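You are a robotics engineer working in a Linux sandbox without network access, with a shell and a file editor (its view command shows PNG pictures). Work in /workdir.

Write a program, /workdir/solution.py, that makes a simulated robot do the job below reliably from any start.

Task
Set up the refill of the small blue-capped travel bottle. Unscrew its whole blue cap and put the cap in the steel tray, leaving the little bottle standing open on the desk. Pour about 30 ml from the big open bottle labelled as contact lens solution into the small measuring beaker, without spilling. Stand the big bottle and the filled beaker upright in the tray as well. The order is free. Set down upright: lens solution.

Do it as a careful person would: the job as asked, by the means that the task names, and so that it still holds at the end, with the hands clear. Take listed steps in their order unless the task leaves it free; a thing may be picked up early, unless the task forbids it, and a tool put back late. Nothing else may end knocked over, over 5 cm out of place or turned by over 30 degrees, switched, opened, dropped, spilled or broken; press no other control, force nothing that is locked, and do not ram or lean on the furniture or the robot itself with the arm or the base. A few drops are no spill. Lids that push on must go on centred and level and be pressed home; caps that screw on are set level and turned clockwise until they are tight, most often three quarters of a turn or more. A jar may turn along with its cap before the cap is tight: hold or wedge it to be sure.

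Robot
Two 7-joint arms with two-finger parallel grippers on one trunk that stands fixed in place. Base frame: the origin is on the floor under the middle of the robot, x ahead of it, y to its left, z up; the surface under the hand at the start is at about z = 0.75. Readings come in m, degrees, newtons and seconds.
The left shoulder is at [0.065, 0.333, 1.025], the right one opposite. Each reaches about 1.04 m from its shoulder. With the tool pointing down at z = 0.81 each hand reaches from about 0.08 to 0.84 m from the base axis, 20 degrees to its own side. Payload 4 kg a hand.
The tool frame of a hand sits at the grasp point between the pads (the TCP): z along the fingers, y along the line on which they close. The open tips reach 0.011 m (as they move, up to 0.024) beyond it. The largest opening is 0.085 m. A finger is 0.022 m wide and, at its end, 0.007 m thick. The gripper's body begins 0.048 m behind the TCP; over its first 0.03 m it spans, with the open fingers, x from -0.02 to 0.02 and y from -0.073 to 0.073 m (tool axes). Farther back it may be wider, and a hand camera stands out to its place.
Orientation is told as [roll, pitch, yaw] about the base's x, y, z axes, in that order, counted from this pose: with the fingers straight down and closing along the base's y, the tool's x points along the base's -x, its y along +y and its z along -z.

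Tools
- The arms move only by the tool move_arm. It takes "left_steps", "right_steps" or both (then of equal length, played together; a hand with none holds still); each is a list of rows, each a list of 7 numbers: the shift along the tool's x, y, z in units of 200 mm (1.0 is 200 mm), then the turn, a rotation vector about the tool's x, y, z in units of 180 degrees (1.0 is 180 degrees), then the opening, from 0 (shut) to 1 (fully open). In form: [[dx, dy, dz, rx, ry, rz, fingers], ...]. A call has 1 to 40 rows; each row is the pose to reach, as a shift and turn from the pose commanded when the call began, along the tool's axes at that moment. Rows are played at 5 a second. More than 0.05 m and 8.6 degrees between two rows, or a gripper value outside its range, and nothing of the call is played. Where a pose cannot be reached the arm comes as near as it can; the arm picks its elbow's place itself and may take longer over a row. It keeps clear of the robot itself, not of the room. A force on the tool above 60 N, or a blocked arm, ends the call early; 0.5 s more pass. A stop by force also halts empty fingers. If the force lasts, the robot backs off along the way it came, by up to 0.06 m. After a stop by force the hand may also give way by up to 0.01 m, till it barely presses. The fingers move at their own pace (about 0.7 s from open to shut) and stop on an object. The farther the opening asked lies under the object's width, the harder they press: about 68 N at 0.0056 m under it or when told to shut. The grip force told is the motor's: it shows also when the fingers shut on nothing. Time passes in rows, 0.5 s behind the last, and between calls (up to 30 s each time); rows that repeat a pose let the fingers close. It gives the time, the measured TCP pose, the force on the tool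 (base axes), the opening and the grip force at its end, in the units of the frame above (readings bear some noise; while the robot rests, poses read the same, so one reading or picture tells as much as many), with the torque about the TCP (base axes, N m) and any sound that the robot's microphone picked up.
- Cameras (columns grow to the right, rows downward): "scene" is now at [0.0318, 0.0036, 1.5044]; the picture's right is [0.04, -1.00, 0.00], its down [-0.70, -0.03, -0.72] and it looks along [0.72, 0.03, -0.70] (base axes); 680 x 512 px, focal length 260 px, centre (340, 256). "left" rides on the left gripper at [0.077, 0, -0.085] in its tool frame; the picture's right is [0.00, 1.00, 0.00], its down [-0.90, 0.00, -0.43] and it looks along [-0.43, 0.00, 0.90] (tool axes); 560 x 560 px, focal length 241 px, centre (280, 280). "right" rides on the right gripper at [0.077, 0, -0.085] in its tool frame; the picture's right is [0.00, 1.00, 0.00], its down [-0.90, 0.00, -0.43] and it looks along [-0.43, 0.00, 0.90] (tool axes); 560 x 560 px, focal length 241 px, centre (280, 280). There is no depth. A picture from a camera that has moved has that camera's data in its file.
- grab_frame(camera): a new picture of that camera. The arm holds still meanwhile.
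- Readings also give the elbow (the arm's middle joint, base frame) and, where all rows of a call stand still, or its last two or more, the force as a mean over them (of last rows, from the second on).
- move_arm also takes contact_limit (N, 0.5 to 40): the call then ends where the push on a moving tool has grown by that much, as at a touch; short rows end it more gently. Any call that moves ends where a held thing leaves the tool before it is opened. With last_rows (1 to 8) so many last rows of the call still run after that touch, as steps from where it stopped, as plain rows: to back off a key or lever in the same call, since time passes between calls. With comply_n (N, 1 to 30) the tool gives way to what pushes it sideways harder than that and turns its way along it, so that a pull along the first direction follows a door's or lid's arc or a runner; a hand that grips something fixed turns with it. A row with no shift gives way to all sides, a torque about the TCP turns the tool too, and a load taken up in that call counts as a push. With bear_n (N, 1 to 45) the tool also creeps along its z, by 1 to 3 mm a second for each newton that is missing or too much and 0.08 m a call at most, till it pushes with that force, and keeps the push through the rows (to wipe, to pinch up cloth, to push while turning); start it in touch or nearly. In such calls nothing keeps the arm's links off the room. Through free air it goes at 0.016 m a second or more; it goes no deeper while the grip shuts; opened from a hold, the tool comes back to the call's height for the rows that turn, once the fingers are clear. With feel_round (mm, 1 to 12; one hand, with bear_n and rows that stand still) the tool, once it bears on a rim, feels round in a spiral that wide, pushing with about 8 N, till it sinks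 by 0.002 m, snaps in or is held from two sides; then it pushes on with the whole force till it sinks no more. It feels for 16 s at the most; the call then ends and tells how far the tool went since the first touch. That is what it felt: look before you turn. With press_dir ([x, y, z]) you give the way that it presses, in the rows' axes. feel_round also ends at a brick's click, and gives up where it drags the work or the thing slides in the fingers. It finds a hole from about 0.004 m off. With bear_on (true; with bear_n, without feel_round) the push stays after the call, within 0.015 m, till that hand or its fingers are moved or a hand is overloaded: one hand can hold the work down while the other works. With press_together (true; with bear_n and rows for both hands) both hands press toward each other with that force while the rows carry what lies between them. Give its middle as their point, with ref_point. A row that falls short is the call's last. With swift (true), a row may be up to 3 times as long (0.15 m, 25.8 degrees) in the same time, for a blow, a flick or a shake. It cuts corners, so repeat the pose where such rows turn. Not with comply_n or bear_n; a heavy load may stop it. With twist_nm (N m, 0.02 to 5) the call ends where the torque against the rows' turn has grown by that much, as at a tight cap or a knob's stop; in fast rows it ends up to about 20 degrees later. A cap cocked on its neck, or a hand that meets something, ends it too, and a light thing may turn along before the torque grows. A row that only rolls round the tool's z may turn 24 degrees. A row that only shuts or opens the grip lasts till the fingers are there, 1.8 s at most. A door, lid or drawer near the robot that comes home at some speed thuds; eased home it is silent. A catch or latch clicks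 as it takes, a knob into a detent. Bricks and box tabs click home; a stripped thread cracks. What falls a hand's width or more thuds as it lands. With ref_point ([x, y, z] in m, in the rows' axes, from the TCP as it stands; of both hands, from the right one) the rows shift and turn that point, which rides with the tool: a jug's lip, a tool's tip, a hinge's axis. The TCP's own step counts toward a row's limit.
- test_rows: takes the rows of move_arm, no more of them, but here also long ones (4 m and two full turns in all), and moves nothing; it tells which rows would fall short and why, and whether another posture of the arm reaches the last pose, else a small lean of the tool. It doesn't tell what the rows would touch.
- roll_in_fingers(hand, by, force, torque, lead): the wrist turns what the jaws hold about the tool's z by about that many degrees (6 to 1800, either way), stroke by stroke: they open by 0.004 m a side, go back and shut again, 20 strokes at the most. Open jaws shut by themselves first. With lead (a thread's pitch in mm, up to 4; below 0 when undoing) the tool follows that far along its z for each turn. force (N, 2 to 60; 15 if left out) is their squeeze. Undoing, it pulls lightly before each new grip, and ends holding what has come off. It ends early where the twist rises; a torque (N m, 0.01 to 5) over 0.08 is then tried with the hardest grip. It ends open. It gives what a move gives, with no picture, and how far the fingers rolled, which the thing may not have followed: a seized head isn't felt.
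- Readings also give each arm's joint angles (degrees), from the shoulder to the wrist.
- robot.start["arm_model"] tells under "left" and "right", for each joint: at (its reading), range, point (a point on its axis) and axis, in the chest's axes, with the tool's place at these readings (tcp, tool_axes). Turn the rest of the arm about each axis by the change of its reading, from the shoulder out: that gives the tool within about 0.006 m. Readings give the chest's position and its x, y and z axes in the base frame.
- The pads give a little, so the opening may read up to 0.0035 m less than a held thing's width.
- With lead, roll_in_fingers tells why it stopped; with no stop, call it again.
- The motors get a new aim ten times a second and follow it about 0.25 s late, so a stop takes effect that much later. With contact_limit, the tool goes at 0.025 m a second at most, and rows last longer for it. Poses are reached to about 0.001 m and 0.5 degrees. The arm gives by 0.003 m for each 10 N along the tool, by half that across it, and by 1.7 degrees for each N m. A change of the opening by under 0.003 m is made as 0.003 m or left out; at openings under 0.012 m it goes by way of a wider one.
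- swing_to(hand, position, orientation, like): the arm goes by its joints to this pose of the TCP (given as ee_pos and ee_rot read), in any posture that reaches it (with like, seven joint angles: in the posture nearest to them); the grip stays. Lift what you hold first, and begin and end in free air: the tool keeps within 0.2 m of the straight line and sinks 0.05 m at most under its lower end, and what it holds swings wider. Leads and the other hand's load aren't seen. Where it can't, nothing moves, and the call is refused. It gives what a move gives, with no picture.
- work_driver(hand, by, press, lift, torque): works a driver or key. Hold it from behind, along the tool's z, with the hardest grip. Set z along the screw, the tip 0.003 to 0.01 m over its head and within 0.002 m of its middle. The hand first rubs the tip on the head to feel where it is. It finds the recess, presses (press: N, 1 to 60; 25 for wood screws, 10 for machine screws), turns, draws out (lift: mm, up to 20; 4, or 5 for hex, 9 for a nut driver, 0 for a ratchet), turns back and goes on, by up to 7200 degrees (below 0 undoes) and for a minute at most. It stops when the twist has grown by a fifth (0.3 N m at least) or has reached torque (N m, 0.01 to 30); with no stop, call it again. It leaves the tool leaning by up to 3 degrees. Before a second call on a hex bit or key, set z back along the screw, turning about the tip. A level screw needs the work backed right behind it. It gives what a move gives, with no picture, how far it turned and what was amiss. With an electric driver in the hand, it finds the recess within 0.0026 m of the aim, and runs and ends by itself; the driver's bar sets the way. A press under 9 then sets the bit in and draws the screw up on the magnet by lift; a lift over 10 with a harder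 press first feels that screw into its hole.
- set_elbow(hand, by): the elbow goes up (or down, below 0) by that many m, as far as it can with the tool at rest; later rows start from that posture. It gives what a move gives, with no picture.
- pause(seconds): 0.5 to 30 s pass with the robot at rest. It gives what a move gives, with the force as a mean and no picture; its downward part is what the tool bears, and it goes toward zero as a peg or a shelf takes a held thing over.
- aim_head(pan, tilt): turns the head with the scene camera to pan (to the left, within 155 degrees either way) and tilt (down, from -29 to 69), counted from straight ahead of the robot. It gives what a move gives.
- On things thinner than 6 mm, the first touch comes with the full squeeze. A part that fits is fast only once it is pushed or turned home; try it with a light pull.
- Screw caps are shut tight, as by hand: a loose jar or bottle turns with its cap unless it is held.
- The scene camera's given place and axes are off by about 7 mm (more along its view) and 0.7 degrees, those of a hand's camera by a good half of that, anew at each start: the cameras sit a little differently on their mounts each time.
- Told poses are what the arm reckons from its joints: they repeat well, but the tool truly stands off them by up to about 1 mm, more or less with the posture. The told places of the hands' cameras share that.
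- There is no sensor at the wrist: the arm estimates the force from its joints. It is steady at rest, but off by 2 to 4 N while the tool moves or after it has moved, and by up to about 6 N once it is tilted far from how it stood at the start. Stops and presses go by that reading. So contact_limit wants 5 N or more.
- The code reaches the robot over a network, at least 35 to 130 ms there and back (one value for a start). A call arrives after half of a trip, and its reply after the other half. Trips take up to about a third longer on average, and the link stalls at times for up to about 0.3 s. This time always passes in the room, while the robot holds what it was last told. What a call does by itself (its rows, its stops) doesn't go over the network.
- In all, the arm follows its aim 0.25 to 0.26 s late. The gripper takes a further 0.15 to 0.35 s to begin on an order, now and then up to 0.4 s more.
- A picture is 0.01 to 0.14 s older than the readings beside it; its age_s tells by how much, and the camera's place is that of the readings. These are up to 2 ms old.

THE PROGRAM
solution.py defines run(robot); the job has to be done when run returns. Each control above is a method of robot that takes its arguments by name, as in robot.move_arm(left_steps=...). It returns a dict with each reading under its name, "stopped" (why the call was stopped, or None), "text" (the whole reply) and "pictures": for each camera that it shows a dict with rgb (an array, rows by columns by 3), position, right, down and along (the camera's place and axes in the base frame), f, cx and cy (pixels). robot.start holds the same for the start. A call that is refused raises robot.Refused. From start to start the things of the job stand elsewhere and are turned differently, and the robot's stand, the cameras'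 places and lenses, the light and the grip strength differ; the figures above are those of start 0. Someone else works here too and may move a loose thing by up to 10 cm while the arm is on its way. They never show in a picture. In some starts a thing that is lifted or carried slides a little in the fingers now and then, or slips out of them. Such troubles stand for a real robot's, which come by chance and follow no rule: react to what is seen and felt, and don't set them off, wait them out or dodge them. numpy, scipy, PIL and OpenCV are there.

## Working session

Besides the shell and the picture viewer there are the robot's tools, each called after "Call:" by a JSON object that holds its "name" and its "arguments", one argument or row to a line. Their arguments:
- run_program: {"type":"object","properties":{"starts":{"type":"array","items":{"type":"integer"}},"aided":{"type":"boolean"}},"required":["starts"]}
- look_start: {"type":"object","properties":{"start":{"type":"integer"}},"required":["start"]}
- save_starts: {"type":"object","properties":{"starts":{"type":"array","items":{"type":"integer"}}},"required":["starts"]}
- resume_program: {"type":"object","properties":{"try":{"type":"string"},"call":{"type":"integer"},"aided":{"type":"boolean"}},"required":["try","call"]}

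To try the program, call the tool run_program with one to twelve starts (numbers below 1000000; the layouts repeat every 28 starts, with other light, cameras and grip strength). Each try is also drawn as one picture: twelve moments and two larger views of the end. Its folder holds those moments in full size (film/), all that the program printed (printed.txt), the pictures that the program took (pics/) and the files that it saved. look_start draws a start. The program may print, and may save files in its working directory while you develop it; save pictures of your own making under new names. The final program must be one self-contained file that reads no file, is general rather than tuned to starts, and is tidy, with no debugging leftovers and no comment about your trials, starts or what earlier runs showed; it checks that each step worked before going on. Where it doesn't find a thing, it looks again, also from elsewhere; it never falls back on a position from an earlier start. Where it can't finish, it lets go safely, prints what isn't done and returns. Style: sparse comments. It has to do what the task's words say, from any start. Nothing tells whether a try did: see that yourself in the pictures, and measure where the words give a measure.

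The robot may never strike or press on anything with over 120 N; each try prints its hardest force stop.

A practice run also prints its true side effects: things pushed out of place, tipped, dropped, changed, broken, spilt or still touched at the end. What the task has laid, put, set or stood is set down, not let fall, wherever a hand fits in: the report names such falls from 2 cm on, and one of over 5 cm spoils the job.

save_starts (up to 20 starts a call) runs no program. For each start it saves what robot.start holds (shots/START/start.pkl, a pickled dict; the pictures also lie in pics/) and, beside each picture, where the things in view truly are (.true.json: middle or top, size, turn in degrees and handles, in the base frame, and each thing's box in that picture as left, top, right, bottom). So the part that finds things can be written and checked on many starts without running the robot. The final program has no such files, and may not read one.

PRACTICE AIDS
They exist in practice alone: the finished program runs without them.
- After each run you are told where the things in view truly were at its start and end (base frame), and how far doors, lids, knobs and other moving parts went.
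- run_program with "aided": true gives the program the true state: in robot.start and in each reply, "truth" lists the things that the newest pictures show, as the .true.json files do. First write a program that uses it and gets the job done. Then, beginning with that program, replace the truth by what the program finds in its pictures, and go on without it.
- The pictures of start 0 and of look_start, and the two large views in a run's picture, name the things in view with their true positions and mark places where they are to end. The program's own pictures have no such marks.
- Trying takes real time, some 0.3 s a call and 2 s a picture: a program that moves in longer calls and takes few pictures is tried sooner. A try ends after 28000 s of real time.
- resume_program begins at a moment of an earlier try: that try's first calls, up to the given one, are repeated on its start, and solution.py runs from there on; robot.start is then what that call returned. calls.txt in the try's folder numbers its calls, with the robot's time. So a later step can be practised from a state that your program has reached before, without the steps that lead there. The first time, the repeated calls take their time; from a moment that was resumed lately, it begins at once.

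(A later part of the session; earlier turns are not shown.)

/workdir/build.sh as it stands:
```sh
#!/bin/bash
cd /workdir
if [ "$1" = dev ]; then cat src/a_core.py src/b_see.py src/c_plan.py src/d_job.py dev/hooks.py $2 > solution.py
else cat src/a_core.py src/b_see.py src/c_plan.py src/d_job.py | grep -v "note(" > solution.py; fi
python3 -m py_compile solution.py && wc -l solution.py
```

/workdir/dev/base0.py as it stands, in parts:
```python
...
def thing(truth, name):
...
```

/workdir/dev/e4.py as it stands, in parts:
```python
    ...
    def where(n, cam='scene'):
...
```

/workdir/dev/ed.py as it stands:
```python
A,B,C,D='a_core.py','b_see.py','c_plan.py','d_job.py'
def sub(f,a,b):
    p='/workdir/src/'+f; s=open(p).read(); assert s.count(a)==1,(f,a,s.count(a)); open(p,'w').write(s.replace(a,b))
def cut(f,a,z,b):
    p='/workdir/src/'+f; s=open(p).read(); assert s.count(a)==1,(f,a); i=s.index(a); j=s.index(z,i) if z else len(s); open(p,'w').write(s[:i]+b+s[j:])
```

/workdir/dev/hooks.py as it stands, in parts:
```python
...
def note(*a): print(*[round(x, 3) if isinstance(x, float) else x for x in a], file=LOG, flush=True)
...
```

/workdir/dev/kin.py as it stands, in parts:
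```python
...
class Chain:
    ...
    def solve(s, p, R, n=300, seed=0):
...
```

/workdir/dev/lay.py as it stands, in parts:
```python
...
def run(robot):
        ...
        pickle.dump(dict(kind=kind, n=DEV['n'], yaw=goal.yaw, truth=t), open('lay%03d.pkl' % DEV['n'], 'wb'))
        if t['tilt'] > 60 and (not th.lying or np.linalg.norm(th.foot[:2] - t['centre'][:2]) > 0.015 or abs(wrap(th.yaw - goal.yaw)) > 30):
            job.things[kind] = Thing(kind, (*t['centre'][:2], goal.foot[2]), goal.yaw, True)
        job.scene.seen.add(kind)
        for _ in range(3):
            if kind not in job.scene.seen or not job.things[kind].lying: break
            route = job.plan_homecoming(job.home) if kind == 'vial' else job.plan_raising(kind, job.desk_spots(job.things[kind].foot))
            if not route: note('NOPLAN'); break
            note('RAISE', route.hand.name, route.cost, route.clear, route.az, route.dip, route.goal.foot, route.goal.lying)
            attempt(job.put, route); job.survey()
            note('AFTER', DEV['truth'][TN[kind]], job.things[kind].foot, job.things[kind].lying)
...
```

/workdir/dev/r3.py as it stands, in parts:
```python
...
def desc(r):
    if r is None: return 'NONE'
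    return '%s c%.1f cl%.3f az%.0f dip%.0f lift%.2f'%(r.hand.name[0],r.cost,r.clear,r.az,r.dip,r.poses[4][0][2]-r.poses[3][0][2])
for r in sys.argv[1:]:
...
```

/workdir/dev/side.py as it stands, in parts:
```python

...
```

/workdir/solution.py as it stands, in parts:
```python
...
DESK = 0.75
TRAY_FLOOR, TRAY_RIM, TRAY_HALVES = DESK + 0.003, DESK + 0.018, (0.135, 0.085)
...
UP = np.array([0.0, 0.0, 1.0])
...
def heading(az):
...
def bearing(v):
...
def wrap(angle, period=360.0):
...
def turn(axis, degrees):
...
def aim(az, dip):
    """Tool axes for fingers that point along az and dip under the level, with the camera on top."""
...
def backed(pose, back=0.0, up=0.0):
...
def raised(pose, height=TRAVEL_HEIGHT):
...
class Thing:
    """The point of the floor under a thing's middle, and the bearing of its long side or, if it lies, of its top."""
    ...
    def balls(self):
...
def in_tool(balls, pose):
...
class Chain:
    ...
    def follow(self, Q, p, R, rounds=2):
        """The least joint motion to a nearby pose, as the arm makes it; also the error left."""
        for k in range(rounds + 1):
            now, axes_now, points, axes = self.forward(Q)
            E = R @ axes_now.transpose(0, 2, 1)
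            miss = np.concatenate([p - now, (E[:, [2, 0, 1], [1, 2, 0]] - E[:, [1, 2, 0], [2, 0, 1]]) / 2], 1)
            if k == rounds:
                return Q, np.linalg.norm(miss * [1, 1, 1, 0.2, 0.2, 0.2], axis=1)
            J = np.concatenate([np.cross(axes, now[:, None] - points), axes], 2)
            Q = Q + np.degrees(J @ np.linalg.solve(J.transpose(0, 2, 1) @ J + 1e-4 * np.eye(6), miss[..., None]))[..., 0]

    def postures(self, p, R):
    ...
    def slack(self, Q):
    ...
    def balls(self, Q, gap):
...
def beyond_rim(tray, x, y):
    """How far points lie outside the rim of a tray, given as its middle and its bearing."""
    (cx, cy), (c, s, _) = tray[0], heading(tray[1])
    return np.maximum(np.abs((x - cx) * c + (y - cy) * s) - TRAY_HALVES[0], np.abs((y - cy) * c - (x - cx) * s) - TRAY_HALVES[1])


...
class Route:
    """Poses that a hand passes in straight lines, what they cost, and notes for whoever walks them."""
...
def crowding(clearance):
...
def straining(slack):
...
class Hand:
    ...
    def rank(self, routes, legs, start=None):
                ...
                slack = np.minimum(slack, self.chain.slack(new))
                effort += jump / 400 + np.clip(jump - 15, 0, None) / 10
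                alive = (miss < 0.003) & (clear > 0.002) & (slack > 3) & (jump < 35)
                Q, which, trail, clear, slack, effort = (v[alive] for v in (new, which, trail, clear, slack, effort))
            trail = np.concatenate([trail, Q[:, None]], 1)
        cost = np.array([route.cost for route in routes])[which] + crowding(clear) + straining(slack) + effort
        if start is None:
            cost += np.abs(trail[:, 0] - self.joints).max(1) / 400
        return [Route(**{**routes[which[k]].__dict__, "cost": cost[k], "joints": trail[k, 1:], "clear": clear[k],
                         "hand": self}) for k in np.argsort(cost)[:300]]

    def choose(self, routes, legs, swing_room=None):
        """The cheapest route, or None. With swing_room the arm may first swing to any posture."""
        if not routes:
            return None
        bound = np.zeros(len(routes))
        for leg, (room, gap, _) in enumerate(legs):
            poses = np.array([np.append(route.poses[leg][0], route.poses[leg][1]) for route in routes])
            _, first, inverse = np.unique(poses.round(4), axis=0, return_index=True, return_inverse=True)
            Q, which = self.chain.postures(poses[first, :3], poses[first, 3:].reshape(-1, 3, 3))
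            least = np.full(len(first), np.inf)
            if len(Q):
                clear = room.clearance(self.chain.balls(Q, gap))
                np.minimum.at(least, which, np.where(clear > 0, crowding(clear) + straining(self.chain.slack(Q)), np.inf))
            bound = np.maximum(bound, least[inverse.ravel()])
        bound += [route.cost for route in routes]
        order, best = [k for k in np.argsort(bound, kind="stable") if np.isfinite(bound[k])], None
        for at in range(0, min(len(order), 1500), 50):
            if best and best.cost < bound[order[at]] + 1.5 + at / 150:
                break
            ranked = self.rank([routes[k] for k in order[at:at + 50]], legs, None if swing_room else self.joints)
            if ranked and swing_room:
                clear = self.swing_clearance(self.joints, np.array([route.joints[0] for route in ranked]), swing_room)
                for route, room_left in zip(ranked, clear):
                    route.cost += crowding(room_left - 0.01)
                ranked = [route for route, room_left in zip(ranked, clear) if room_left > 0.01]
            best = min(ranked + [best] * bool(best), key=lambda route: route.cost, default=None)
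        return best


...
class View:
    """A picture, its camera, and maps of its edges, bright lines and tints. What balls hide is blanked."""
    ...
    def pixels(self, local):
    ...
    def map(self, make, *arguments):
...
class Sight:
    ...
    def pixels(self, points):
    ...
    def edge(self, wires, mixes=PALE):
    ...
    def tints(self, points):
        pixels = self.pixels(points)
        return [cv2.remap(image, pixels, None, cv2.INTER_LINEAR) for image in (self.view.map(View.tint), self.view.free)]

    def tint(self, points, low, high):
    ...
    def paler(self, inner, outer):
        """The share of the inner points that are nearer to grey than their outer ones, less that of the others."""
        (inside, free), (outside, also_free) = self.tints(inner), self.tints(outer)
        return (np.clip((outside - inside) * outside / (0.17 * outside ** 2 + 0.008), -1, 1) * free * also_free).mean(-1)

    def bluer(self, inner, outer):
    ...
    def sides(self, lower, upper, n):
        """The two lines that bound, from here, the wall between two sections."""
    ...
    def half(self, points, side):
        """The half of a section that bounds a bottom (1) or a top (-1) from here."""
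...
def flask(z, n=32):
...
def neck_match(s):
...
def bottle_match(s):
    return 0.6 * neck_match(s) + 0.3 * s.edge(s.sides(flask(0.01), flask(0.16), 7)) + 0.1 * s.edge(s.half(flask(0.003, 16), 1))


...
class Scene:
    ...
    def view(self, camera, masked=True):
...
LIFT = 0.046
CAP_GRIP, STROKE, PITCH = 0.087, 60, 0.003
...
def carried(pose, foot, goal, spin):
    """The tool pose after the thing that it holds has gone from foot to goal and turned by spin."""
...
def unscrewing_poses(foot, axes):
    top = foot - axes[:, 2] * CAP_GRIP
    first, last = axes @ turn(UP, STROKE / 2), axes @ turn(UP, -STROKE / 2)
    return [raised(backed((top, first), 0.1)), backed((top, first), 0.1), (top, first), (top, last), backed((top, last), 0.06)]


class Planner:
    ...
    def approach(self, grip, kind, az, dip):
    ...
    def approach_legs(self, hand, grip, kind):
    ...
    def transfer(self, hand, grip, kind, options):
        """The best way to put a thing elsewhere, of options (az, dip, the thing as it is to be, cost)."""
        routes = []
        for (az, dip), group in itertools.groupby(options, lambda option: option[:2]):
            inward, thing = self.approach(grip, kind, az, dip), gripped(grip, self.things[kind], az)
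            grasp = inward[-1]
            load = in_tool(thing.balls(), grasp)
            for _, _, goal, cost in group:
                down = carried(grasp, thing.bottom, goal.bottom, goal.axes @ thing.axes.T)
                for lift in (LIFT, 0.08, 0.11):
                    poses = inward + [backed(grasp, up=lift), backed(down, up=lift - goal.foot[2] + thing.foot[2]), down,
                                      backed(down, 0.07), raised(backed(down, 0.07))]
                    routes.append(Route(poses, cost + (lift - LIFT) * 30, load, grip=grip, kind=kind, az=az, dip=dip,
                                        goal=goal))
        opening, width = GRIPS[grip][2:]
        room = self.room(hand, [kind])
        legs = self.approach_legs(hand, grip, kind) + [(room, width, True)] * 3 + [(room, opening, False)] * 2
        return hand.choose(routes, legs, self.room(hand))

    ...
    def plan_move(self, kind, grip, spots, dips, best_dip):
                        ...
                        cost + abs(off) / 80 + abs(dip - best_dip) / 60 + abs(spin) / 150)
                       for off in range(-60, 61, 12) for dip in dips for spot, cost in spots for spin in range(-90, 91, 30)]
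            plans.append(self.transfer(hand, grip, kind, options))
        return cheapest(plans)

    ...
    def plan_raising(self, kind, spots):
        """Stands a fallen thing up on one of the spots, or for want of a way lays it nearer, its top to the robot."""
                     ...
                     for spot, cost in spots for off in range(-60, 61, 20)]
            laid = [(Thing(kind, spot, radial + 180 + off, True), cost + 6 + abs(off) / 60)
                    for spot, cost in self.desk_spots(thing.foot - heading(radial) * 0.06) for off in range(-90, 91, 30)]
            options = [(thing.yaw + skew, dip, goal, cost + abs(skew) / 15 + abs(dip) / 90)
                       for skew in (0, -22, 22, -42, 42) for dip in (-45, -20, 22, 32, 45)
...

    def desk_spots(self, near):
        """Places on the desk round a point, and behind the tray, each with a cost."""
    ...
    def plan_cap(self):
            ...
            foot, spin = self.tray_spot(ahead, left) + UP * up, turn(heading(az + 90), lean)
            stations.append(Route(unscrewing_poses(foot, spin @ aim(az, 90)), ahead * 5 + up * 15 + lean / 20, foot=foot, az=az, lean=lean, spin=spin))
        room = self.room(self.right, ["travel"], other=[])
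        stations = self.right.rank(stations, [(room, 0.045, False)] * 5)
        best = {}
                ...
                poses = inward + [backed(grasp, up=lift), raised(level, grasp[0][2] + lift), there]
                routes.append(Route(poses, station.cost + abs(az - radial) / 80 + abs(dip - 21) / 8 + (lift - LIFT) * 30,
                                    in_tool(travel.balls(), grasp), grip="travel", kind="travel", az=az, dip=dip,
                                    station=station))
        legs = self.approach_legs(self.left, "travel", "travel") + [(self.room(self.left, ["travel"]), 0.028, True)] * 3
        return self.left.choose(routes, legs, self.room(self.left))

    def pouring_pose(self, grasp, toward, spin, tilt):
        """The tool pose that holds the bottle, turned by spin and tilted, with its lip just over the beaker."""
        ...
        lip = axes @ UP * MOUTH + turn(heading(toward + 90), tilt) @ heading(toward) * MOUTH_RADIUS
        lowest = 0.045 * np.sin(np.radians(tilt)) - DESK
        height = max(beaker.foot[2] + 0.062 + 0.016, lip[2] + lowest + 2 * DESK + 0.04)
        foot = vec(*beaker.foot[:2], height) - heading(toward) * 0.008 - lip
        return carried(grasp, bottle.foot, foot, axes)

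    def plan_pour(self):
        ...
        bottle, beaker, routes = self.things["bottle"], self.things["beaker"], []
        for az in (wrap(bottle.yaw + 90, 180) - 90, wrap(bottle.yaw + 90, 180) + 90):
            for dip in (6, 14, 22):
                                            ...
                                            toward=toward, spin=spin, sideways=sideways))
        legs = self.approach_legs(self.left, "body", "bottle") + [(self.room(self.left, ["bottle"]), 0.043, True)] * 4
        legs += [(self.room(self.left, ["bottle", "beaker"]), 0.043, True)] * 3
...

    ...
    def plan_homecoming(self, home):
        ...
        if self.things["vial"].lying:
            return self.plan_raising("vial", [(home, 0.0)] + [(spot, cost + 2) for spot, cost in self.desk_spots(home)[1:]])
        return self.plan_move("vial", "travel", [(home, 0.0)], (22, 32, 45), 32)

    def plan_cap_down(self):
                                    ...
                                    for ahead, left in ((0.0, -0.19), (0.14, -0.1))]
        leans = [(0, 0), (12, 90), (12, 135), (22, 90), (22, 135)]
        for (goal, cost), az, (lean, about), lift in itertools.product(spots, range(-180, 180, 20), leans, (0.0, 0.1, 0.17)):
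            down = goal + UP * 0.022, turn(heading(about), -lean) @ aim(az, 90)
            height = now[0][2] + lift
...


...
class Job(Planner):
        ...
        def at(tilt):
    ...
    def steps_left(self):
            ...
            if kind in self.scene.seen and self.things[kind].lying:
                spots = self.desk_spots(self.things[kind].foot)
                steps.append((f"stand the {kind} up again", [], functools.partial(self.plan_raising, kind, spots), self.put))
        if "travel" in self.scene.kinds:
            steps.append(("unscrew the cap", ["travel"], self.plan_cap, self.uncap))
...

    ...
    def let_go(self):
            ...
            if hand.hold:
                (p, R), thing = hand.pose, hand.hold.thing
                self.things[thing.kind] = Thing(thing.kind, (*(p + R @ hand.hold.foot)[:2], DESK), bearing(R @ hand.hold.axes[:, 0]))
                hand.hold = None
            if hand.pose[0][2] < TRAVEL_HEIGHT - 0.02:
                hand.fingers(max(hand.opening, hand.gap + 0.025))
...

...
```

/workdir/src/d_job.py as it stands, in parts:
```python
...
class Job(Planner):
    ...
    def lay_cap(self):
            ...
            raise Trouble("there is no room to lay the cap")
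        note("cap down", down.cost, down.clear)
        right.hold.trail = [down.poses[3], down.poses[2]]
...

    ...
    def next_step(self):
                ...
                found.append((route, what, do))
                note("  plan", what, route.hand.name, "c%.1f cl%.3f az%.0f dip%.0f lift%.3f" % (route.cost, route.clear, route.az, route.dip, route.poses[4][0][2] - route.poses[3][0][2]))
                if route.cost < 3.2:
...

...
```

```bash
cd /workdir/dev; python3 - <<'E'
from ed import *
sub(A,"""            Q = Q + np.degrees(J @ np.linalg.solve(J.transpose(0, 2, 1) @ J + 1e-4 * np.eye(6), miss[..., None]))[..., 0]
""","""            damped = J.transpose(0, 2, 1) @ J + 1e-4 * np.eye(6)
            Q = Q + np.degrees(J @ np.linalg.solve(damped, miss[..., None]))[..., 0]
""")
sub(A,"""    return np.maximum(np.abs((x - cx) * c + (y - cy) * s) - TRAY_HALVES[0], np.abs((y - cy) * c - (x - cx) * s) - TRAY_HALVES[1])
""","""    along, across = (x - cx) * c + (y - cy) * s, (y - cy) * c - (x - cx) * s
    return np.maximum(np.abs(along) - TRAY_HALVES[0], np.abs(across) - TRAY_HALVES[1])
""")
sub(A,"""                np.minimum.at(least, which, np.where(clear > 0, crowding(clear) + straining(self.chain.slack(Q)), np.inf))
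""","""                cost = crowding(clear) + straining(self.chain.slack(Q))
                np.minimum.at(least, which, np.where(clear > 0, cost, np.inf))
""")
sub(A,"""        return [Route(**{**routes[which[k]].__dict__, "cost": cost[k], "joints": trail[k, 1:], "clear": clear[k],
                         "hand": self}) for k in np.argsort(cost)[:300]]""","""        return [Route(**{**vars(routes[which[k]]), "cost": cost[k], "joints": trail[k, 1:], "hand": self})
                for k in np.argsort(cost)[:300]]""")
sub(D,'''"c%.1f cl%.3f az%.0f dip%.0f lift%.3f" % (route.cost, route.clear, route.az''','''"c%.1f az%.0f dip%.0f lift%.3f" % (route.cost, route.az''')
sub(D,'''note("cap down", down.cost, down.clear)''','''note("cap down", down.cost)''')
sub(B,"""        pixels = self.pixels(points)
        return [cv2.remap(image, pixels, None, cv2.INTER_LINEAR) for image in (self.view.map(View.tint), self.view.free)]
""","""        pixels, images = self.pixels(points), (self.view.map(View.tint), self.view.free)
        return [cv2.remap(image, pixels, None, cv2.INTER_LINEAR) for image in images]
""")
sub(B,"""        return (np.clip((outside - inside) * outside / (0.17 * outside ** 2 + 0.008), -1, 1) * free * also_free).mean(-1)
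""","""        paling = (outside - inside) * outside / (0.17 * outside ** 2 + 0.008)
        return (np.clip(paling, -1, 1) * free * also_free).mean(-1)
""")
sub(B,"""    return 0.6 * neck_match(s) + 0.3 * s.edge(s.sides(flask(0.01), flask(0.16), 7)) + 0.1 * s.edge(s.half(flask(0.003, 16), 1))
""","""    walls, base = s.sides(flask(0.01), flask(0.16), 7), s.half(flask(0.003, 16), 1)
    return 0.6 * neck_match(s) + 0.3 * s.edge(walls) + 0.1 * s.edge(base)
""")
sub(C,"""    first, last = axes @ turn(UP, STROKE / 2), axes @ turn(UP, -STROKE / 2)
    return [raised(backed((top, first), 0.1)), backed((top, first), 0.1), (top, first), (top, last), backed((top, last), 0.06)]
""","""    first, last = (top, axes @ turn(UP, STROKE / 2)), (top, axes @ turn(UP, -STROKE / 2))
    return [raised(backed(first, 0.1)), backed(first, 0.1), first, last, backed(last, 0.06)]
""")
sub(C,"""                    poses = inward + [backed(grasp, up=lift), backed(down, up=lift - goal.foot[2] + thing.foot[2]), down,
                                      backed(down, 0.07), raised(backed(down, 0.07))]
""","""                    poses = inward + [backed(grasp, up=lift), backed(down, up=lift - goal.foot[2] + thing.foot[2]),
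                                      down, backed(down, 0.07), raised(backed(down, 0.07))]
""")
sub(C,"""                       for off in range(-60, 61, 12) for dip in dips for spot, cost in spots for spin in range(-90, 91, 30)]
""","""                       for off in range(-60, 61, 12) for dip in dips
                       for spot, cost in spots for spin in range(-90, 91, 30)]
""")
sub(C,"""            laid = [(Thing(kind, spot, radial + 180 + off, True), cost + 6 + abs(off) / 60)
                    for spot, cost in self.desk_spots(thing.foot - heading(radial) * 0.06) for off in range(-90, 91, 30)]
""","""            nearer = self.desk_spots(thing.foot - heading(radial) * 0.06)
            laid = [(Thing(kind, spot, radial + 180 + off, True), cost + 6 + abs(off) / 60)
                    for spot, cost in nearer for off in range(-90, 91, 30)]
""")
sub(C,"""            stations.append(Route(unscrewing_poses(foot, spin @ aim(az, 90)), ahead * 5 + up * 15 + lean / 20, foot=foot, az=az, lean=lean, spin=spin))
""","""            stations.append(Route(unscrewing_poses(foot, spin @ aim(az, 90)), ahead * 5 + up * 15 + lean / 20,
                                  foot=foot, az=az, lean=lean, spin=spin))
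""")
sub(C,"""                routes.append(Route(poses, station.cost + abs(az - radial) / 80 + abs(dip - 21) / 8 + (lift - LIFT) * 30,
                                    in_tool(travel.balls(), grasp), grip="travel", kind="travel", az=az, dip=dip,
                                    station=station))
""","""                cost = station.cost + abs(az - radial) / 80 + abs(dip - 21) / 8 + (lift - LIFT) * 30
                routes.append(Route(poses, cost, in_tool(travel.balls(), grasp), grip="travel", kind="travel",
                                    az=az, dip=dip, station=station))
""")
cut(C,"        for az in (wrap(bottle.yaw + 90, 180) - 90","        legs = self.approach_legs(self.left, \"body\"","""        narrow_side = wrap(bottle.yaw + 90, 180)
        for az, dip in itertools.product((narrow_side - 90, narrow_side + 90), (6, 14, 22)):
            inward = self.approach("body", "bottle", az, dip)
            grasp = inward[-1]
            for toward, sideways in itertools.product(range(-180, 180, 12), (-70, -58, -45, 45, 58, 70)):
                spin = wrap(toward + sideways - az)
                if abs(spin) > 60:
                    continue
                upright = carried(grasp, bottle.foot, beaker.foot - heading(toward) * 0.13, turn(UP, spin))
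                tilted = [self.pouring_pose(grasp, toward, spin, tilt) for tilt in (45, 65, 80, 92, 112)]
                for lift in (0.04, 0.085):
                    poses = inward + [backed(grasp, up=lift), backed(upright, up=lift)] + tilted
                    cost = abs(abs(sideways) - 58) / 20 + abs(spin) / 90 + abs(dip - 12) / 12 + (lift - 0.04) * 30
                    routes.append(Route(poses, cost, in_tool(bottle.balls(), grasp), grip="body", kind="bottle",
                                        az=az, dip=dip, toward=toward, spin=spin))
""")
sub(C,"""        lowest = 0.045 * np.sin(np.radians(tilt)) - DESK
        height = max(beaker.foot[2] + 0.062 + 0.016, lip[2] + lowest + 2 * DESK + 0.04)
""","""        clear_of_desk = DESK + 0.04 + 0.045 * np.sin(np.radians(tilt)) + lip[2]
        height = max(beaker.foot[2] + beaker.height + 0.016, clear_of_desk)
""")
sub(C,"""            return self.plan_raising("vial", [(home, 0.0)] + [(spot, cost + 2) for spot, cost in self.desk_spots(home)[1:]])
""","""            others = [(spot, cost + 2) for spot, cost in self.desk_spots(home)[1:]]
            return self.plan_raising("vial", [(home, 0.0)] + others)
""")
sub(C,"""        leans = [(0, 0), (12, 90), (12, 135), (22, 90), (22, 135)]
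        for (goal, cost), az, (lean, about), lift in itertools.product(spots, range(-180, 180, 20), leans, (0.0, 0.1, 0.17)):
""","""        leans, lifts = [(0, 0), (12, 90), (12, 135), (22, 90), (22, 135)], (0.0, 0.1, 0.17)
        for (goal, cost), az, (lean, about), lift in itertools.product(spots, range(-180, 180, 20), leans, lifts):
""")
sub(D,"""                spots = self.desk_spots(self.things[kind].foot)
                steps.append((f"stand the {kind} up again", [], functools.partial(self.plan_raising, kind, spots), self.put))
""","""                plan = functools.partial(self.plan_raising, kind, self.desk_spots(self.things[kind].foot))
                steps.append((f"stand the {kind} up again", [], plan, self.put))
""")
sub(D,"""                (p, R), thing = hand.pose, hand.hold.thing
                self.things[thing.kind] = Thing(thing.kind, (*(p + R @ hand.hold.foot)[:2], DESK), bearing(R @ hand.hold.axes[:, 0]))
                hand.hold = None
""","""                (p, R), hold, kind = hand.pose, hand.hold, hand.hold.thing.kind
                self.things[kind] = Thing(kind, (*(p + R @ hold.foot)[:2], DESK), bearing(R @ hold.axes[:, 0]))
                hand.hold = None
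""")
E
sed -i 's/ cl%.3f az/ az/; s/r.cost,r.clear,r.az/r.cost,r.az/' r3.py; sed -i 's/route.cost, route.clear, /route.cost, /' lay.py
cd ..; ./build.sh; cat > dev/lint.py <<'E'
import ast,collections,re
s=open('/workdir/solution.py').read(); t=ast.parse(s)
names=collections.Counter(re.findall(r'[A-Za-z_]\w*',s))
for n in ast.walk(t):
    if isinstance(n,(ast.FunctionDef,ast.ClassDef)) and names[n.name]<2: print('unused def',n.name)
    if isinstance(n,ast.Attribute) and isinstance(n.ctx,ast.Store) and names[n.attr]<2: print('unused attr',n.attr)
    if isinstance(n,ast.alias) and names[n.asname or n.name]<2: print('unused import',n.name)
    if isinstance(n,ast.FunctionDef):
        st={x.id for x in ast.walk(n) if isinstance(x,ast.Name) and isinstance(x.ctx,ast.Store)}|{a.arg for a in n.args.args}
        ld={x.id for x in ast.walk(n) if isinstance(x,ast.Name) and isinstance(x.ctx,ast.Load)}
        if st-ld-{'_','self'}: print('unused local',n.name,st-ld-{'_','self'})
for n in t.body:
    if isinstance(n,ast.Assign):
        for x in ast.walk(n.targets[0]):
            if isinstance(x,ast.Name) and names[x.id]<2: print('unused const',x.id)
print('long',[k+1 for k,l in enumerate(s.split('\n')) if len(l)>120])
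E
python3 dev/lint.py; python3 dev/r3.py 012_start33 013_start51; ./build.sh dev dev/side.py
```

```text
1553 solution.py
unused def run
long []
33 travel l c2.9 az-72 dip19 lift0.05 | bottle l c2.2 az-37 dip42 lift0.05 | beaker l c2.5 az-30 dip55 lift0.08 | bottle l c1.3 az-102 dip14 lift0.04  22s
51 bottle l c2.2 az-33 dip42 lift0.05 | travel l c3.5 az-65 dip19 lift0.05 | beaker r c4.1 az24 dip55 lift0.05 | bottle l c2.2 az-91 dip6 lift0.04  25s
1614 solution.py
```

Call:
{"name": "run_program", "arguments": {
  "starts": [84,85,86,89,90,92,93,96,97,98,99,100],
  "aided": true
}}

```text
start 84: the program ran to its end; ended at 450 s after 245 calls; force stops 0; side effects: none; picture: runs/019_start84/film.png
truly, at the start (base frame, m): blue-capped travel bottle middle [0.829, 0.208, 0.79], turned -80.0 degrees; steel tray top [0.47, 0.112, 0.753], turned -92.0 degrees; lens solution bottle middle [0.571, -0.085, 0.856], turned 100.0 degrees; measuring beaker middle [0.77, 0.393, 0.781], turned 45.0 degrees; steel tray middle [0.47, 0.112, 0.759], turned -90.0 degrees; screw pump middle [0.78, -0.227, 0.767], turned 172.0 degrees
truly, at the end (base frame, m): blue-capped travel bottle middle [0.829, 0.208, 0.79], turned -81.0 degrees; steel tray top [0.469, 0.112, 0.753], turned -92.0 degrees; lens solution bottle middle [0.493, 0.05, 0.86], turned 89.0 degrees; measuring beaker middle [0.451, 0.19, 0.785], turned 77.0 degrees; steel tray middle [0.469, 0.112, 0.759], turned -90.0 degrees; blue flip lid middle [0.432, 0.024, 0.776], turned to -0.0 degrees (shut 0.0, open 150.0); bottle cap middle [0.432, 0.024, 0.764], turned -90.0 degrees; funnel middle [0.65, 0.529, 0.781], turned -50.0 degrees
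truly, parts that move: blue flip lid turns from 0 (shut) to 150 (open) degrees: -0 at the start, -0 to 0.1 on the way, -0 at the end; pump head slides from 0 (shut) to 13 (open) mm: -0 at the start, -0 to -0 on the way, -0 at the end; pink flip lid turns from 0 (shut) to 150 (open) degrees: -0 at the start, -0 to -0 on the way, -0 at the end
The beaker holds about 35 ml.

start 85: the program ran to its end; ended at 432 s after 242 calls; force stops 0; side effects: none; picture: runs/019_start85/film.png
truly, at the start (base frame, m): blue-capped travel bottle middle [0.879, 0.154, 0.79], turned -80.0 degrees; steel tray top [0.52, 0.058, 0.753], turned -92.0 degrees; lens solution bottle middle [0.741, -0.214, 0.856], turned -1.0 degrees; measuring beaker middle [0.861, 0.011, 0.781], turned 39.0 degrees; steel tray middle [0.52, 0.058, 0.759], turned -90.0 degrees; funnel middle [0.7, 0.479, 0.781], turned -50.0 degrees
truly, at the end (base frame, m): blue-capped travel bottle middle [0.88, 0.154, 0.79], turned -82.0 degrees; steel tray top [0.52, 0.058, 0.753], turned -92.0 degrees; lens solution bottle middle [0.548, -0.006, 0.86], turned 90.0 degrees; measuring beaker middle [0.499, 0.135, 0.785], turned 10.0 degrees; steel tray middle [0.52, 0.058, 0.759], turned -90.0 degrees; blue flip lid middle [0.48, -0.027, 0.776], turned to -0.0 degrees (shut 0.0, open 150.0); bottle cap middle [0.479, -0.027, 0.764], turned 31.0 degrees; funnel middle [0.7, 0.479, 0.781], turned -50.0 degrees
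truly, parts that move: blue flip lid turns from 0 (shut) to 150 (open) degrees: -0 at the start, -0 to 0.1 on the way, -0 at the end; pink flip lid turns from 0 (shut) to 150 (open) degrees: -0 at the start, -0 to -0 on the way, -0 at the end; pump head slides from 0 (shut) to 13 (open) mm: -0 at the start, -0 to -0 on the way, -0 at the end
The beaker holds about 31 ml.

start 86: the program ran to its end; ended at 428 s after 230 calls; force stops 0; side effects: none; picture: runs/019_start86/film.png
truly, at the start (base frame, m): blue-capped travel bottle middle [0.839, 0.045, 0.79], turned -80.0 degrees; steel tray top [0.48, -0.05, 0.753], turned -92.0 degrees; lens solution bottle middle [0.667, -0.009, 0.856], turned -85.0 degrees; measuring beaker middle [0.767, 0.003, 0.781], turned 61.0 degrees; steel tray middle [0.48, -0.05, 0.759], turned -90.0 degrees
truly, at the end (base frame, m): blue-capped travel bottle middle [0.837, 0.045, 0.79], turned -80.0 degrees; steel tray top [0.48, -0.05, 0.753], turned -92.0 degrees; lens solution bottle middle [0.503, -0.115, 0.86], turned -88.0 degrees; measuring beaker middle [0.463, 0.023, 0.785], turned 61.0 degrees; blue flip lid middle [0.527, 0.042, 0.776], turned to -0.0 degrees (shut 0.0, open 150.0); bottle cap middle [0.527, 0.042, 0.764], turned 9.0 degrees; steel tray middle [0.48, -0.05, 0.759], turned -90.0 degrees
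truly, parts that move: blue flip lid turns from 0 (shut) to 150 (open) degrees: -0 at the start, -0 to 1.8 on the way, -0 at the end; pump head slides from 0 (shut) to 13 (open) mm: -0 at the start, -0 to -0 on the way, -0 at the end; pink flip lid turns from 0 (shut) to 150 (open) degrees: -0 at the start, -0 to -0 on the way, -0 at the end
The beaker holds about 31 ml.

start 89: the program ran to its end; ended at 467 s after 240 calls; force stops 0; side effects: none; picture: runs/019_start89/film.png
truly, at the start (base frame, m): blue-capped travel bottle middle [0.829, -0.005, 0.79], turned -80.0 degrees; steel tray top [0.47, -0.1, 0.753], turned -92.0 degrees; lens solution bottle middle [0.79, -0.204, 0.856], turned -151.0 degrees; measuring beaker middle [0.774, -0.069, 0.781], turned 128.0 degrees; steel tray middle [0.47, -0.1, 0.759], turned -90.0 degrees
truly, at the end (base frame, m): blue-capped travel bottle middle [0.828, -0.002, 0.79], turned -81.0 degrees; steel tray top [0.47, -0.1, 0.753], turned -92.0 degrees; lens solution bottle middle [0.493, -0.166, 0.86], turned -103.0 degrees; measuring beaker middle [0.449, -0.027, 0.785], turned 128.0 degrees; steel tray middle [0.47, -0.1, 0.759], turned -90.0 degrees; blue flip lid middle [0.424, -0.149, 0.776], turned to -0.0 degrees (shut 0.0, open 150.0); bottle cap middle [0.424, -0.15, 0.764], turned -142.0 degrees; pump head middle [0.729, -0.034, 0.764], slid to -0.0 (shut 0.0, open 0.013); screw pump middle [0.709, -0.167, 0.767], turned -9.0 degrees
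truly, parts that move: blue flip lid turns from 0 (shut) to 150 (open) degrees: -0 at the start, -0 to -0 on the way, -0 at the end; pump head slides from 0 (shut) to 13 (open) mm: -0 at the start, -0 to -0 on the way, -0 at the end
The beaker holds about 31 ml.

start 90: the program ran to its end; ended at 436 s after 241 calls; force stops 0; side effects: none; picture: runs/019_start90/film.png
truly, at the start (base frame, m): blue-capped travel bottle middle [0.829, 0.116, 0.79], turned -80.0 degrees; steel tray top [0.47, 0.02, 0.753], turned -92.0 degrees; lens solution bottle middle [0.791, -0.06, 0.856], turned -59.0 degrees; measuring beaker middle [0.647, 0.324, 0.781], turned 89.0 degrees; steel tray middle [0.47, 0.02, 0.759], turned -90.0 degrees
truly, at the end (base frame, m): blue-capped travel bottle middle [0.829, 0.117, 0.79], turned -81.0 degrees; steel tray top [0.47, 0.02, 0.753], turned -92.0 degrees; lens solution bottle middle [0.492, -0.043, 0.86], turned -91.0 degrees; measuring beaker middle [0.45, 0.098, 0.785], turned 88.0 degrees; steel tray middle [0.47, 0.02, 0.759], turned -90.0 degrees; blue flip lid middle [0.425, -0.066, 0.776], turned to -0.0 degrees (shut 0.0, open 150.0); bottle cap middle [0.424, -0.066, 0.764], turned 31.0 degrees
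truly, parts that move: blue flip lid turns from 0 (shut) to 150 (open) degrees: -0 at the start, -0 to 0.9 on the way, -0 at the end; pump head slides from 0 (shut) to 13 (open) mm: -0 at the start, -0 to -0 on the way, -0 at the end; pink flip lid turns from 0 (shut) to 150 (open) degrees: -0 at the start, -0 to -0 on the way, -0 at the end
The beaker holds about 28 ml.

start 92: the program ran to its end; ended at 453 s after 244 calls; force stops 0; side effects: none; picture: runs/019_start92/film.png
truly, at the start (base frame, m): blue-capped travel bottle middle [0.831, -0.005, 0.79], turned -80.0 degrees; steel tray top [0.472, -0.1, 0.753], turned -92.0 degrees; lens solution bottle middle [0.717, -0.248, 0.856], turned 131.0 degrees; measuring beaker middle [0.596, 0.127, 0.781], turned 80.0 degrees; steel tray middle [0.472, -0.1, 0.759], turned -90.0 degrees
truly, at the end (base frame, m): blue-capped travel bottle middle [0.831, -0.005, 0.79], turned -81.0 degrees; steel tray top [0.47, -0.1, 0.753], turned -93.0 degrees; lens solution bottle middle [0.492, -0.161, 0.86], turned 91.0 degrees; measuring beaker middle [0.45, -0.023, 0.785], turned 81.0 degrees; steel tray middle [0.47, -0.1, 0.759], turned -91.0 degrees; blue flip lid middle [0.431, -0.192, 0.776], turned to -0.0 degrees (shut 0.0, open 150.0); bottle cap middle [0.431, -0.192, 0.764], turned -97.0 degrees
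truly, parts that move: blue flip lid turns from 0 (shut) to 150 (open) degrees: -0 at the start, -0 to 0.1 on the way, -0 at the end; pump head slides from 0 (shut) to 13 (open) mm: -0 at the start, -0 to -0 on the way, -0 at the end; pink flip lid turns from 0 (shut) to 150 (open) degrees: -0 at the start, -0 to -0 on the way, -0 at the end
The beaker holds about 29 ml.

start 93: the program ran to its end; ended at 510 s after 283 calls; force stops 0; side effects: none; picture: runs/019_start93/film.png
truly, at the start (base frame, m): blue-capped travel bottle middle [0.829, 0.129, 0.79], turned -80.0 degrees; steel tray top [0.47, 0.033, 0.753], turned -92.0 degrees; lens solution bottle middle [0.6, -0.184, 0.856], turned -34.0 degrees; measuring beaker middle [0.556, 0.275, 0.781], turned 52.0 degrees; steel tray middle [0.47, 0.033, 0.759], turned -90.0 degrees
truly, at the end (base frame, m): blue-capped travel bottle middle [0.82, 0.13, 0.79], turned -90.0 degrees; steel tray top [0.47, 0.033, 0.753], turned -92.0 degrees; lens solution bottle middle [0.497, -0.023, 0.86], turned -95.0 degrees; measuring beaker middle [0.453, 0.115, 0.785], turned 52.0 degrees; steel tray middle [0.47, 0.033, 0.759], turned -90.0 degrees; blue flip lid middle [0.43, -0.049, 0.776], turned to -0.0 degrees (shut 0.0, open 150.0)
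truly, parts that move: blue flip lid turns from 0 (shut) to 150 (open) degrees: -0 at the start, -0 to 1 on the way, -0 at the end; pump head slides from 0 (shut) to 13 (open) mm: -0 at the start, -0 to -0 on the way, -0 at the end; pink flip lid turns from 0 (shut) to 150 (open) degrees: -0 at the start, -0 to -0 on the way, -0 at the end
Trouble: the right hand did not get there (stopped in row 3 (right hand): the held thing left the tool; the commanded pose is now the measured one)
Trouble: the bottle has slid in the fingers
The beaker holds about 30 ml.

start 96: the program ran to its end; ended at 674 s after 365 calls; force stops 0; side effects: none; picture: runs/019_start96/film.png
truly, at the start (base frame, m): blue-capped travel bottle middle [0.852, 0.045, 0.79], turned -80.0 degrees; steel tray top [0.493, -0.05, 0.753], turned -92.0 degrees; lens solution bottle middle [0.751, -0.033, 0.856], turned 55.0 degrees; measuring beaker middle [0.557, 0.253, 0.781], turned 130.0 degrees; steel tray middle [0.493, -0.05, 0.759], turned -90.0 degrees
truly, at the end (base frame, m): blue-capped travel bottle middle [0.852, 0.047, 0.79], turned -81.0 degrees; steel tray top [0.493, -0.051, 0.753], turned -92.0 degrees; lens solution bottle middle [0.521, -0.118, 0.86], turned 89.0 degrees; measuring beaker middle [0.48, 0.026, 0.785], turned 143.0 degrees; steel tray middle [0.493, -0.051, 0.759], turned -90.0 degrees; blue flip lid middle [0.458, -0.101, 0.776], turned to -0.0 degrees (shut 0.0, open 150.0); bottle cap middle [0.458, -0.101, 0.764], turned 55.0 degrees
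truly, parts that move: blue flip lid turns from 0 (shut) to 150 (open) degrees: -0 at the start, -0 to -0 on the way, -0 at the end; pump head slides from 0 (shut) to 13 (open) mm: -0 at the start, -0 to -0 on the way, -0 at the end
Trouble: the right hand did not get there (stopped in row 7 (right hand): the held thing left the tool; the commanded pose is now the measured one)
Trouble: the bottle has slid in the fingers
Trouble: the bottle has slid in the fingers
The beaker holds about 32 ml.

start 97: the program ran to its end; ended at 440 s after 239 calls; force stops 0; side effects: none; picture: runs/019_start97/film.png
truly, at the start (base frame, m): blue-capped travel bottle middle [0.929, 0.148, 0.79], turned -80.0 degrees; steel tray top [0.57, 0.053, 0.753], turned -92.0 degrees; lens solution bottle middle [0.878, -0.077, 0.856], turned -97.0 degrees; measuring beaker middle [0.802, 0.112, 0.781], turned 82.0 degrees; steel tray middle [0.57, 0.053, 0.759], turned -90.0 degrees
truly, at the end (base frame, m): blue-capped travel bottle middle [0.931, 0.148, 0.79], turned -81.0 degrees; steel tray top [0.57, 0.053, 0.753], turned -92.0 degrees; lens solution bottle middle [0.592, -0.01, 0.86], turned -88.0 degrees; measuring beaker middle [0.548, 0.13, 0.785], turned 83.0 degrees; blue flip lid middle [0.533, 0.045, 0.776], turned to -0.0 degrees (shut 0.0, open 150.0); bottle cap middle [0.533, 0.044, 0.764], turned -155.0 degrees; steel tray middle [0.57, 0.053, 0.759], turned -90.0 degrees
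truly, parts that move: blue flip lid turns from 0 (shut) to 150 (open) degrees: -0 at the start, -0 to 0.8 on the way, -0 at the end; pump head slides from 0 (shut) to 13 (open) mm: -0 at the start, -0 to -0 on the way, -0 at the end
The beaker holds about 29 ml.

start 98: the program ran to its end; ended at 439 s after 237 calls; force stops 0; side effects: none; picture: runs/019_start98/film.png
truly, at the start (base frame, m): blue-capped travel bottle middle [0.944, 0.045, 0.79], turned -80.0 degrees; steel tray top [0.585, -0.05, 0.753], turned -92.0 degrees; lens solution bottle middle [0.94, -0.141, 0.856], turned 103.0 degrees; measuring beaker middle [0.798, -0.087, 0.781], turned 84.0 degrees; steel tray middle [0.585, -0.05, 0.759], turned -90.0 degrees
truly, at the end (base frame, m): blue-capped travel bottle middle [0.941, 0.046, 0.79], turned -101.0 degrees; steel tray top [0.585, -0.05, 0.753], turned -92.0 degrees; lens solution bottle middle [0.614, -0.111, 0.86], turned 91.0 degrees; measuring beaker middle [0.566, 0.025, 0.785], turned 85.0 degrees; steel tray middle [0.585, -0.05, 0.759], turned -90.0 degrees; blue flip lid middle [0.544, -0.098, 0.776], turned to -0.0 degrees (shut 0.0, open 150.0); bottle cap middle [0.544, -0.097, 0.764], turned -38.0 degrees; pump head middle [0.752, 0.019, 0.764], slid to -0.0 (shut 0.0, open 0.013); screw pump middle [0.778, -0.112, 0.767], turned -168.0 degrees
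truly, parts that move: pump head slides from 0 (shut) to 13 (open) mm: -0 at the start, -0 to -0 on the way, -0 at the end; blue flip lid turns from 0 (shut) to 150 (open) degrees: -0 at the start, -0 to 1.6 on the way, -0 at the end
The beaker holds about 31 ml.

start 99: the program ran to its end; ended at 418 s after 233 calls; force stops 0; side effects: none; picture: runs/019_start99/film.png
truly, at the start (base frame, m): blue-capped travel bottle middle [0.879, 0.101, 0.79], turned -80.0 degrees; steel tray top [0.52, 0.006, 0.753], turned -92.0 degrees; lens solution bottle middle [0.798, 0.041, 0.856], turned 12.0 degrees; measuring beaker middle [0.805, -0.062, 0.781], turned 155.0 degrees; steel tray middle [0.52, 0.006, 0.759], turned -90.0 degrees; screw pump middle [0.768, -0.22, 0.766], turned -5.0 degrees
truly, at the end (base frame, m): blue-capped travel bottle middle [0.88, 0.102, 0.79], turned -81.0 degrees; steel tray top [0.52, 0.006, 0.753], turned -92.0 degrees; lens solution bottle middle [0.548, -0.061, 0.86], turned 91.0 degrees; measuring beaker middle [0.5, 0.081, 0.785], turned 126.0 degrees; blue flip lid middle [0.485, -0.004, 0.776], turned to -0.0 degrees (shut 0.0, open 150.0); bottle cap middle [0.485, -0.004, 0.764], turned -67.0 degrees; steel tray middle [0.52, 0.006, 0.759], turned -90.0 degrees
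truly, parts that move: pump head slides from 0 (shut) to 13 (open) mm: -0 at the start, -0 to -0 on the way, -0 at the end; blue flip lid turns from 0 (shut) to 150 (open) degrees: -0 at the start, -0 to 0.5 on the way, -0 at the end
The beaker holds about 29 ml.

start 100: the program ran to its end; ended at 504 s after 278 calls; force stops 0; side effects: none; picture: runs/019_start100/film.png
truly, at the start (base frame, m): blue-capped travel bottle middle [0.829, -0.062, 0.79], turned -80.0 degrees; steel tray top [0.47, -0.157, 0.753], turned -92.0 degrees; lens solution bottle middle [0.847, -0.33, 0.856], turned 7.0 degrees; measuring beaker middle [0.84, 0.047, 0.781], turned -165.0 degrees; steel tray middle [0.47, -0.157, 0.759], turned -90.0 degrees; screw pump middle [0.78, -0.277, 0.767], turned 172.0 degrees; pump head middle [0.799, -0.145, 0.764], slid to -0.0 (shut 0.0, open 0.013); blue flip lid middle [0.829, -0.062, 0.837], turned to -0.0 degrees (shut 0.0, open 150.0); bottle cap middle [0.829, -0.062, 0.824], turned -80.0 degrees
truly, at the end (base frame, m): blue-capped travel bottle middle [0.828, -0.062, 0.79], turned -81.0 degrees; steel tray top [0.47, -0.157, 0.753], turned -92.0 degrees; lens solution bottle middle [0.492, -0.217, 0.86], turned 90.0 degrees; measuring beaker middle [0.45, -0.082, 0.785], turned 172.0 degrees; steel tray middle [0.47, -0.157, 0.759], turned -90.0 degrees; blue flip lid middle [0.431, -0.243, 0.776], turned to -0.0 degrees (shut 0.0, open 150.0); bottle cap middle [0.431, -0.243, 0.764], turned -38.0 degrees
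truly, parts that move: pump head slides from 0 (shut) to 13 (open) mm: -0 at the start, -0 to -0 on the way, -0 at the end; blue flip lid turns from 0 (shut) to 150 (open) degrees: -0 at the start, -0 to 0.7 on the way, -0 at the end
The beaker holds about 32 ml.
```

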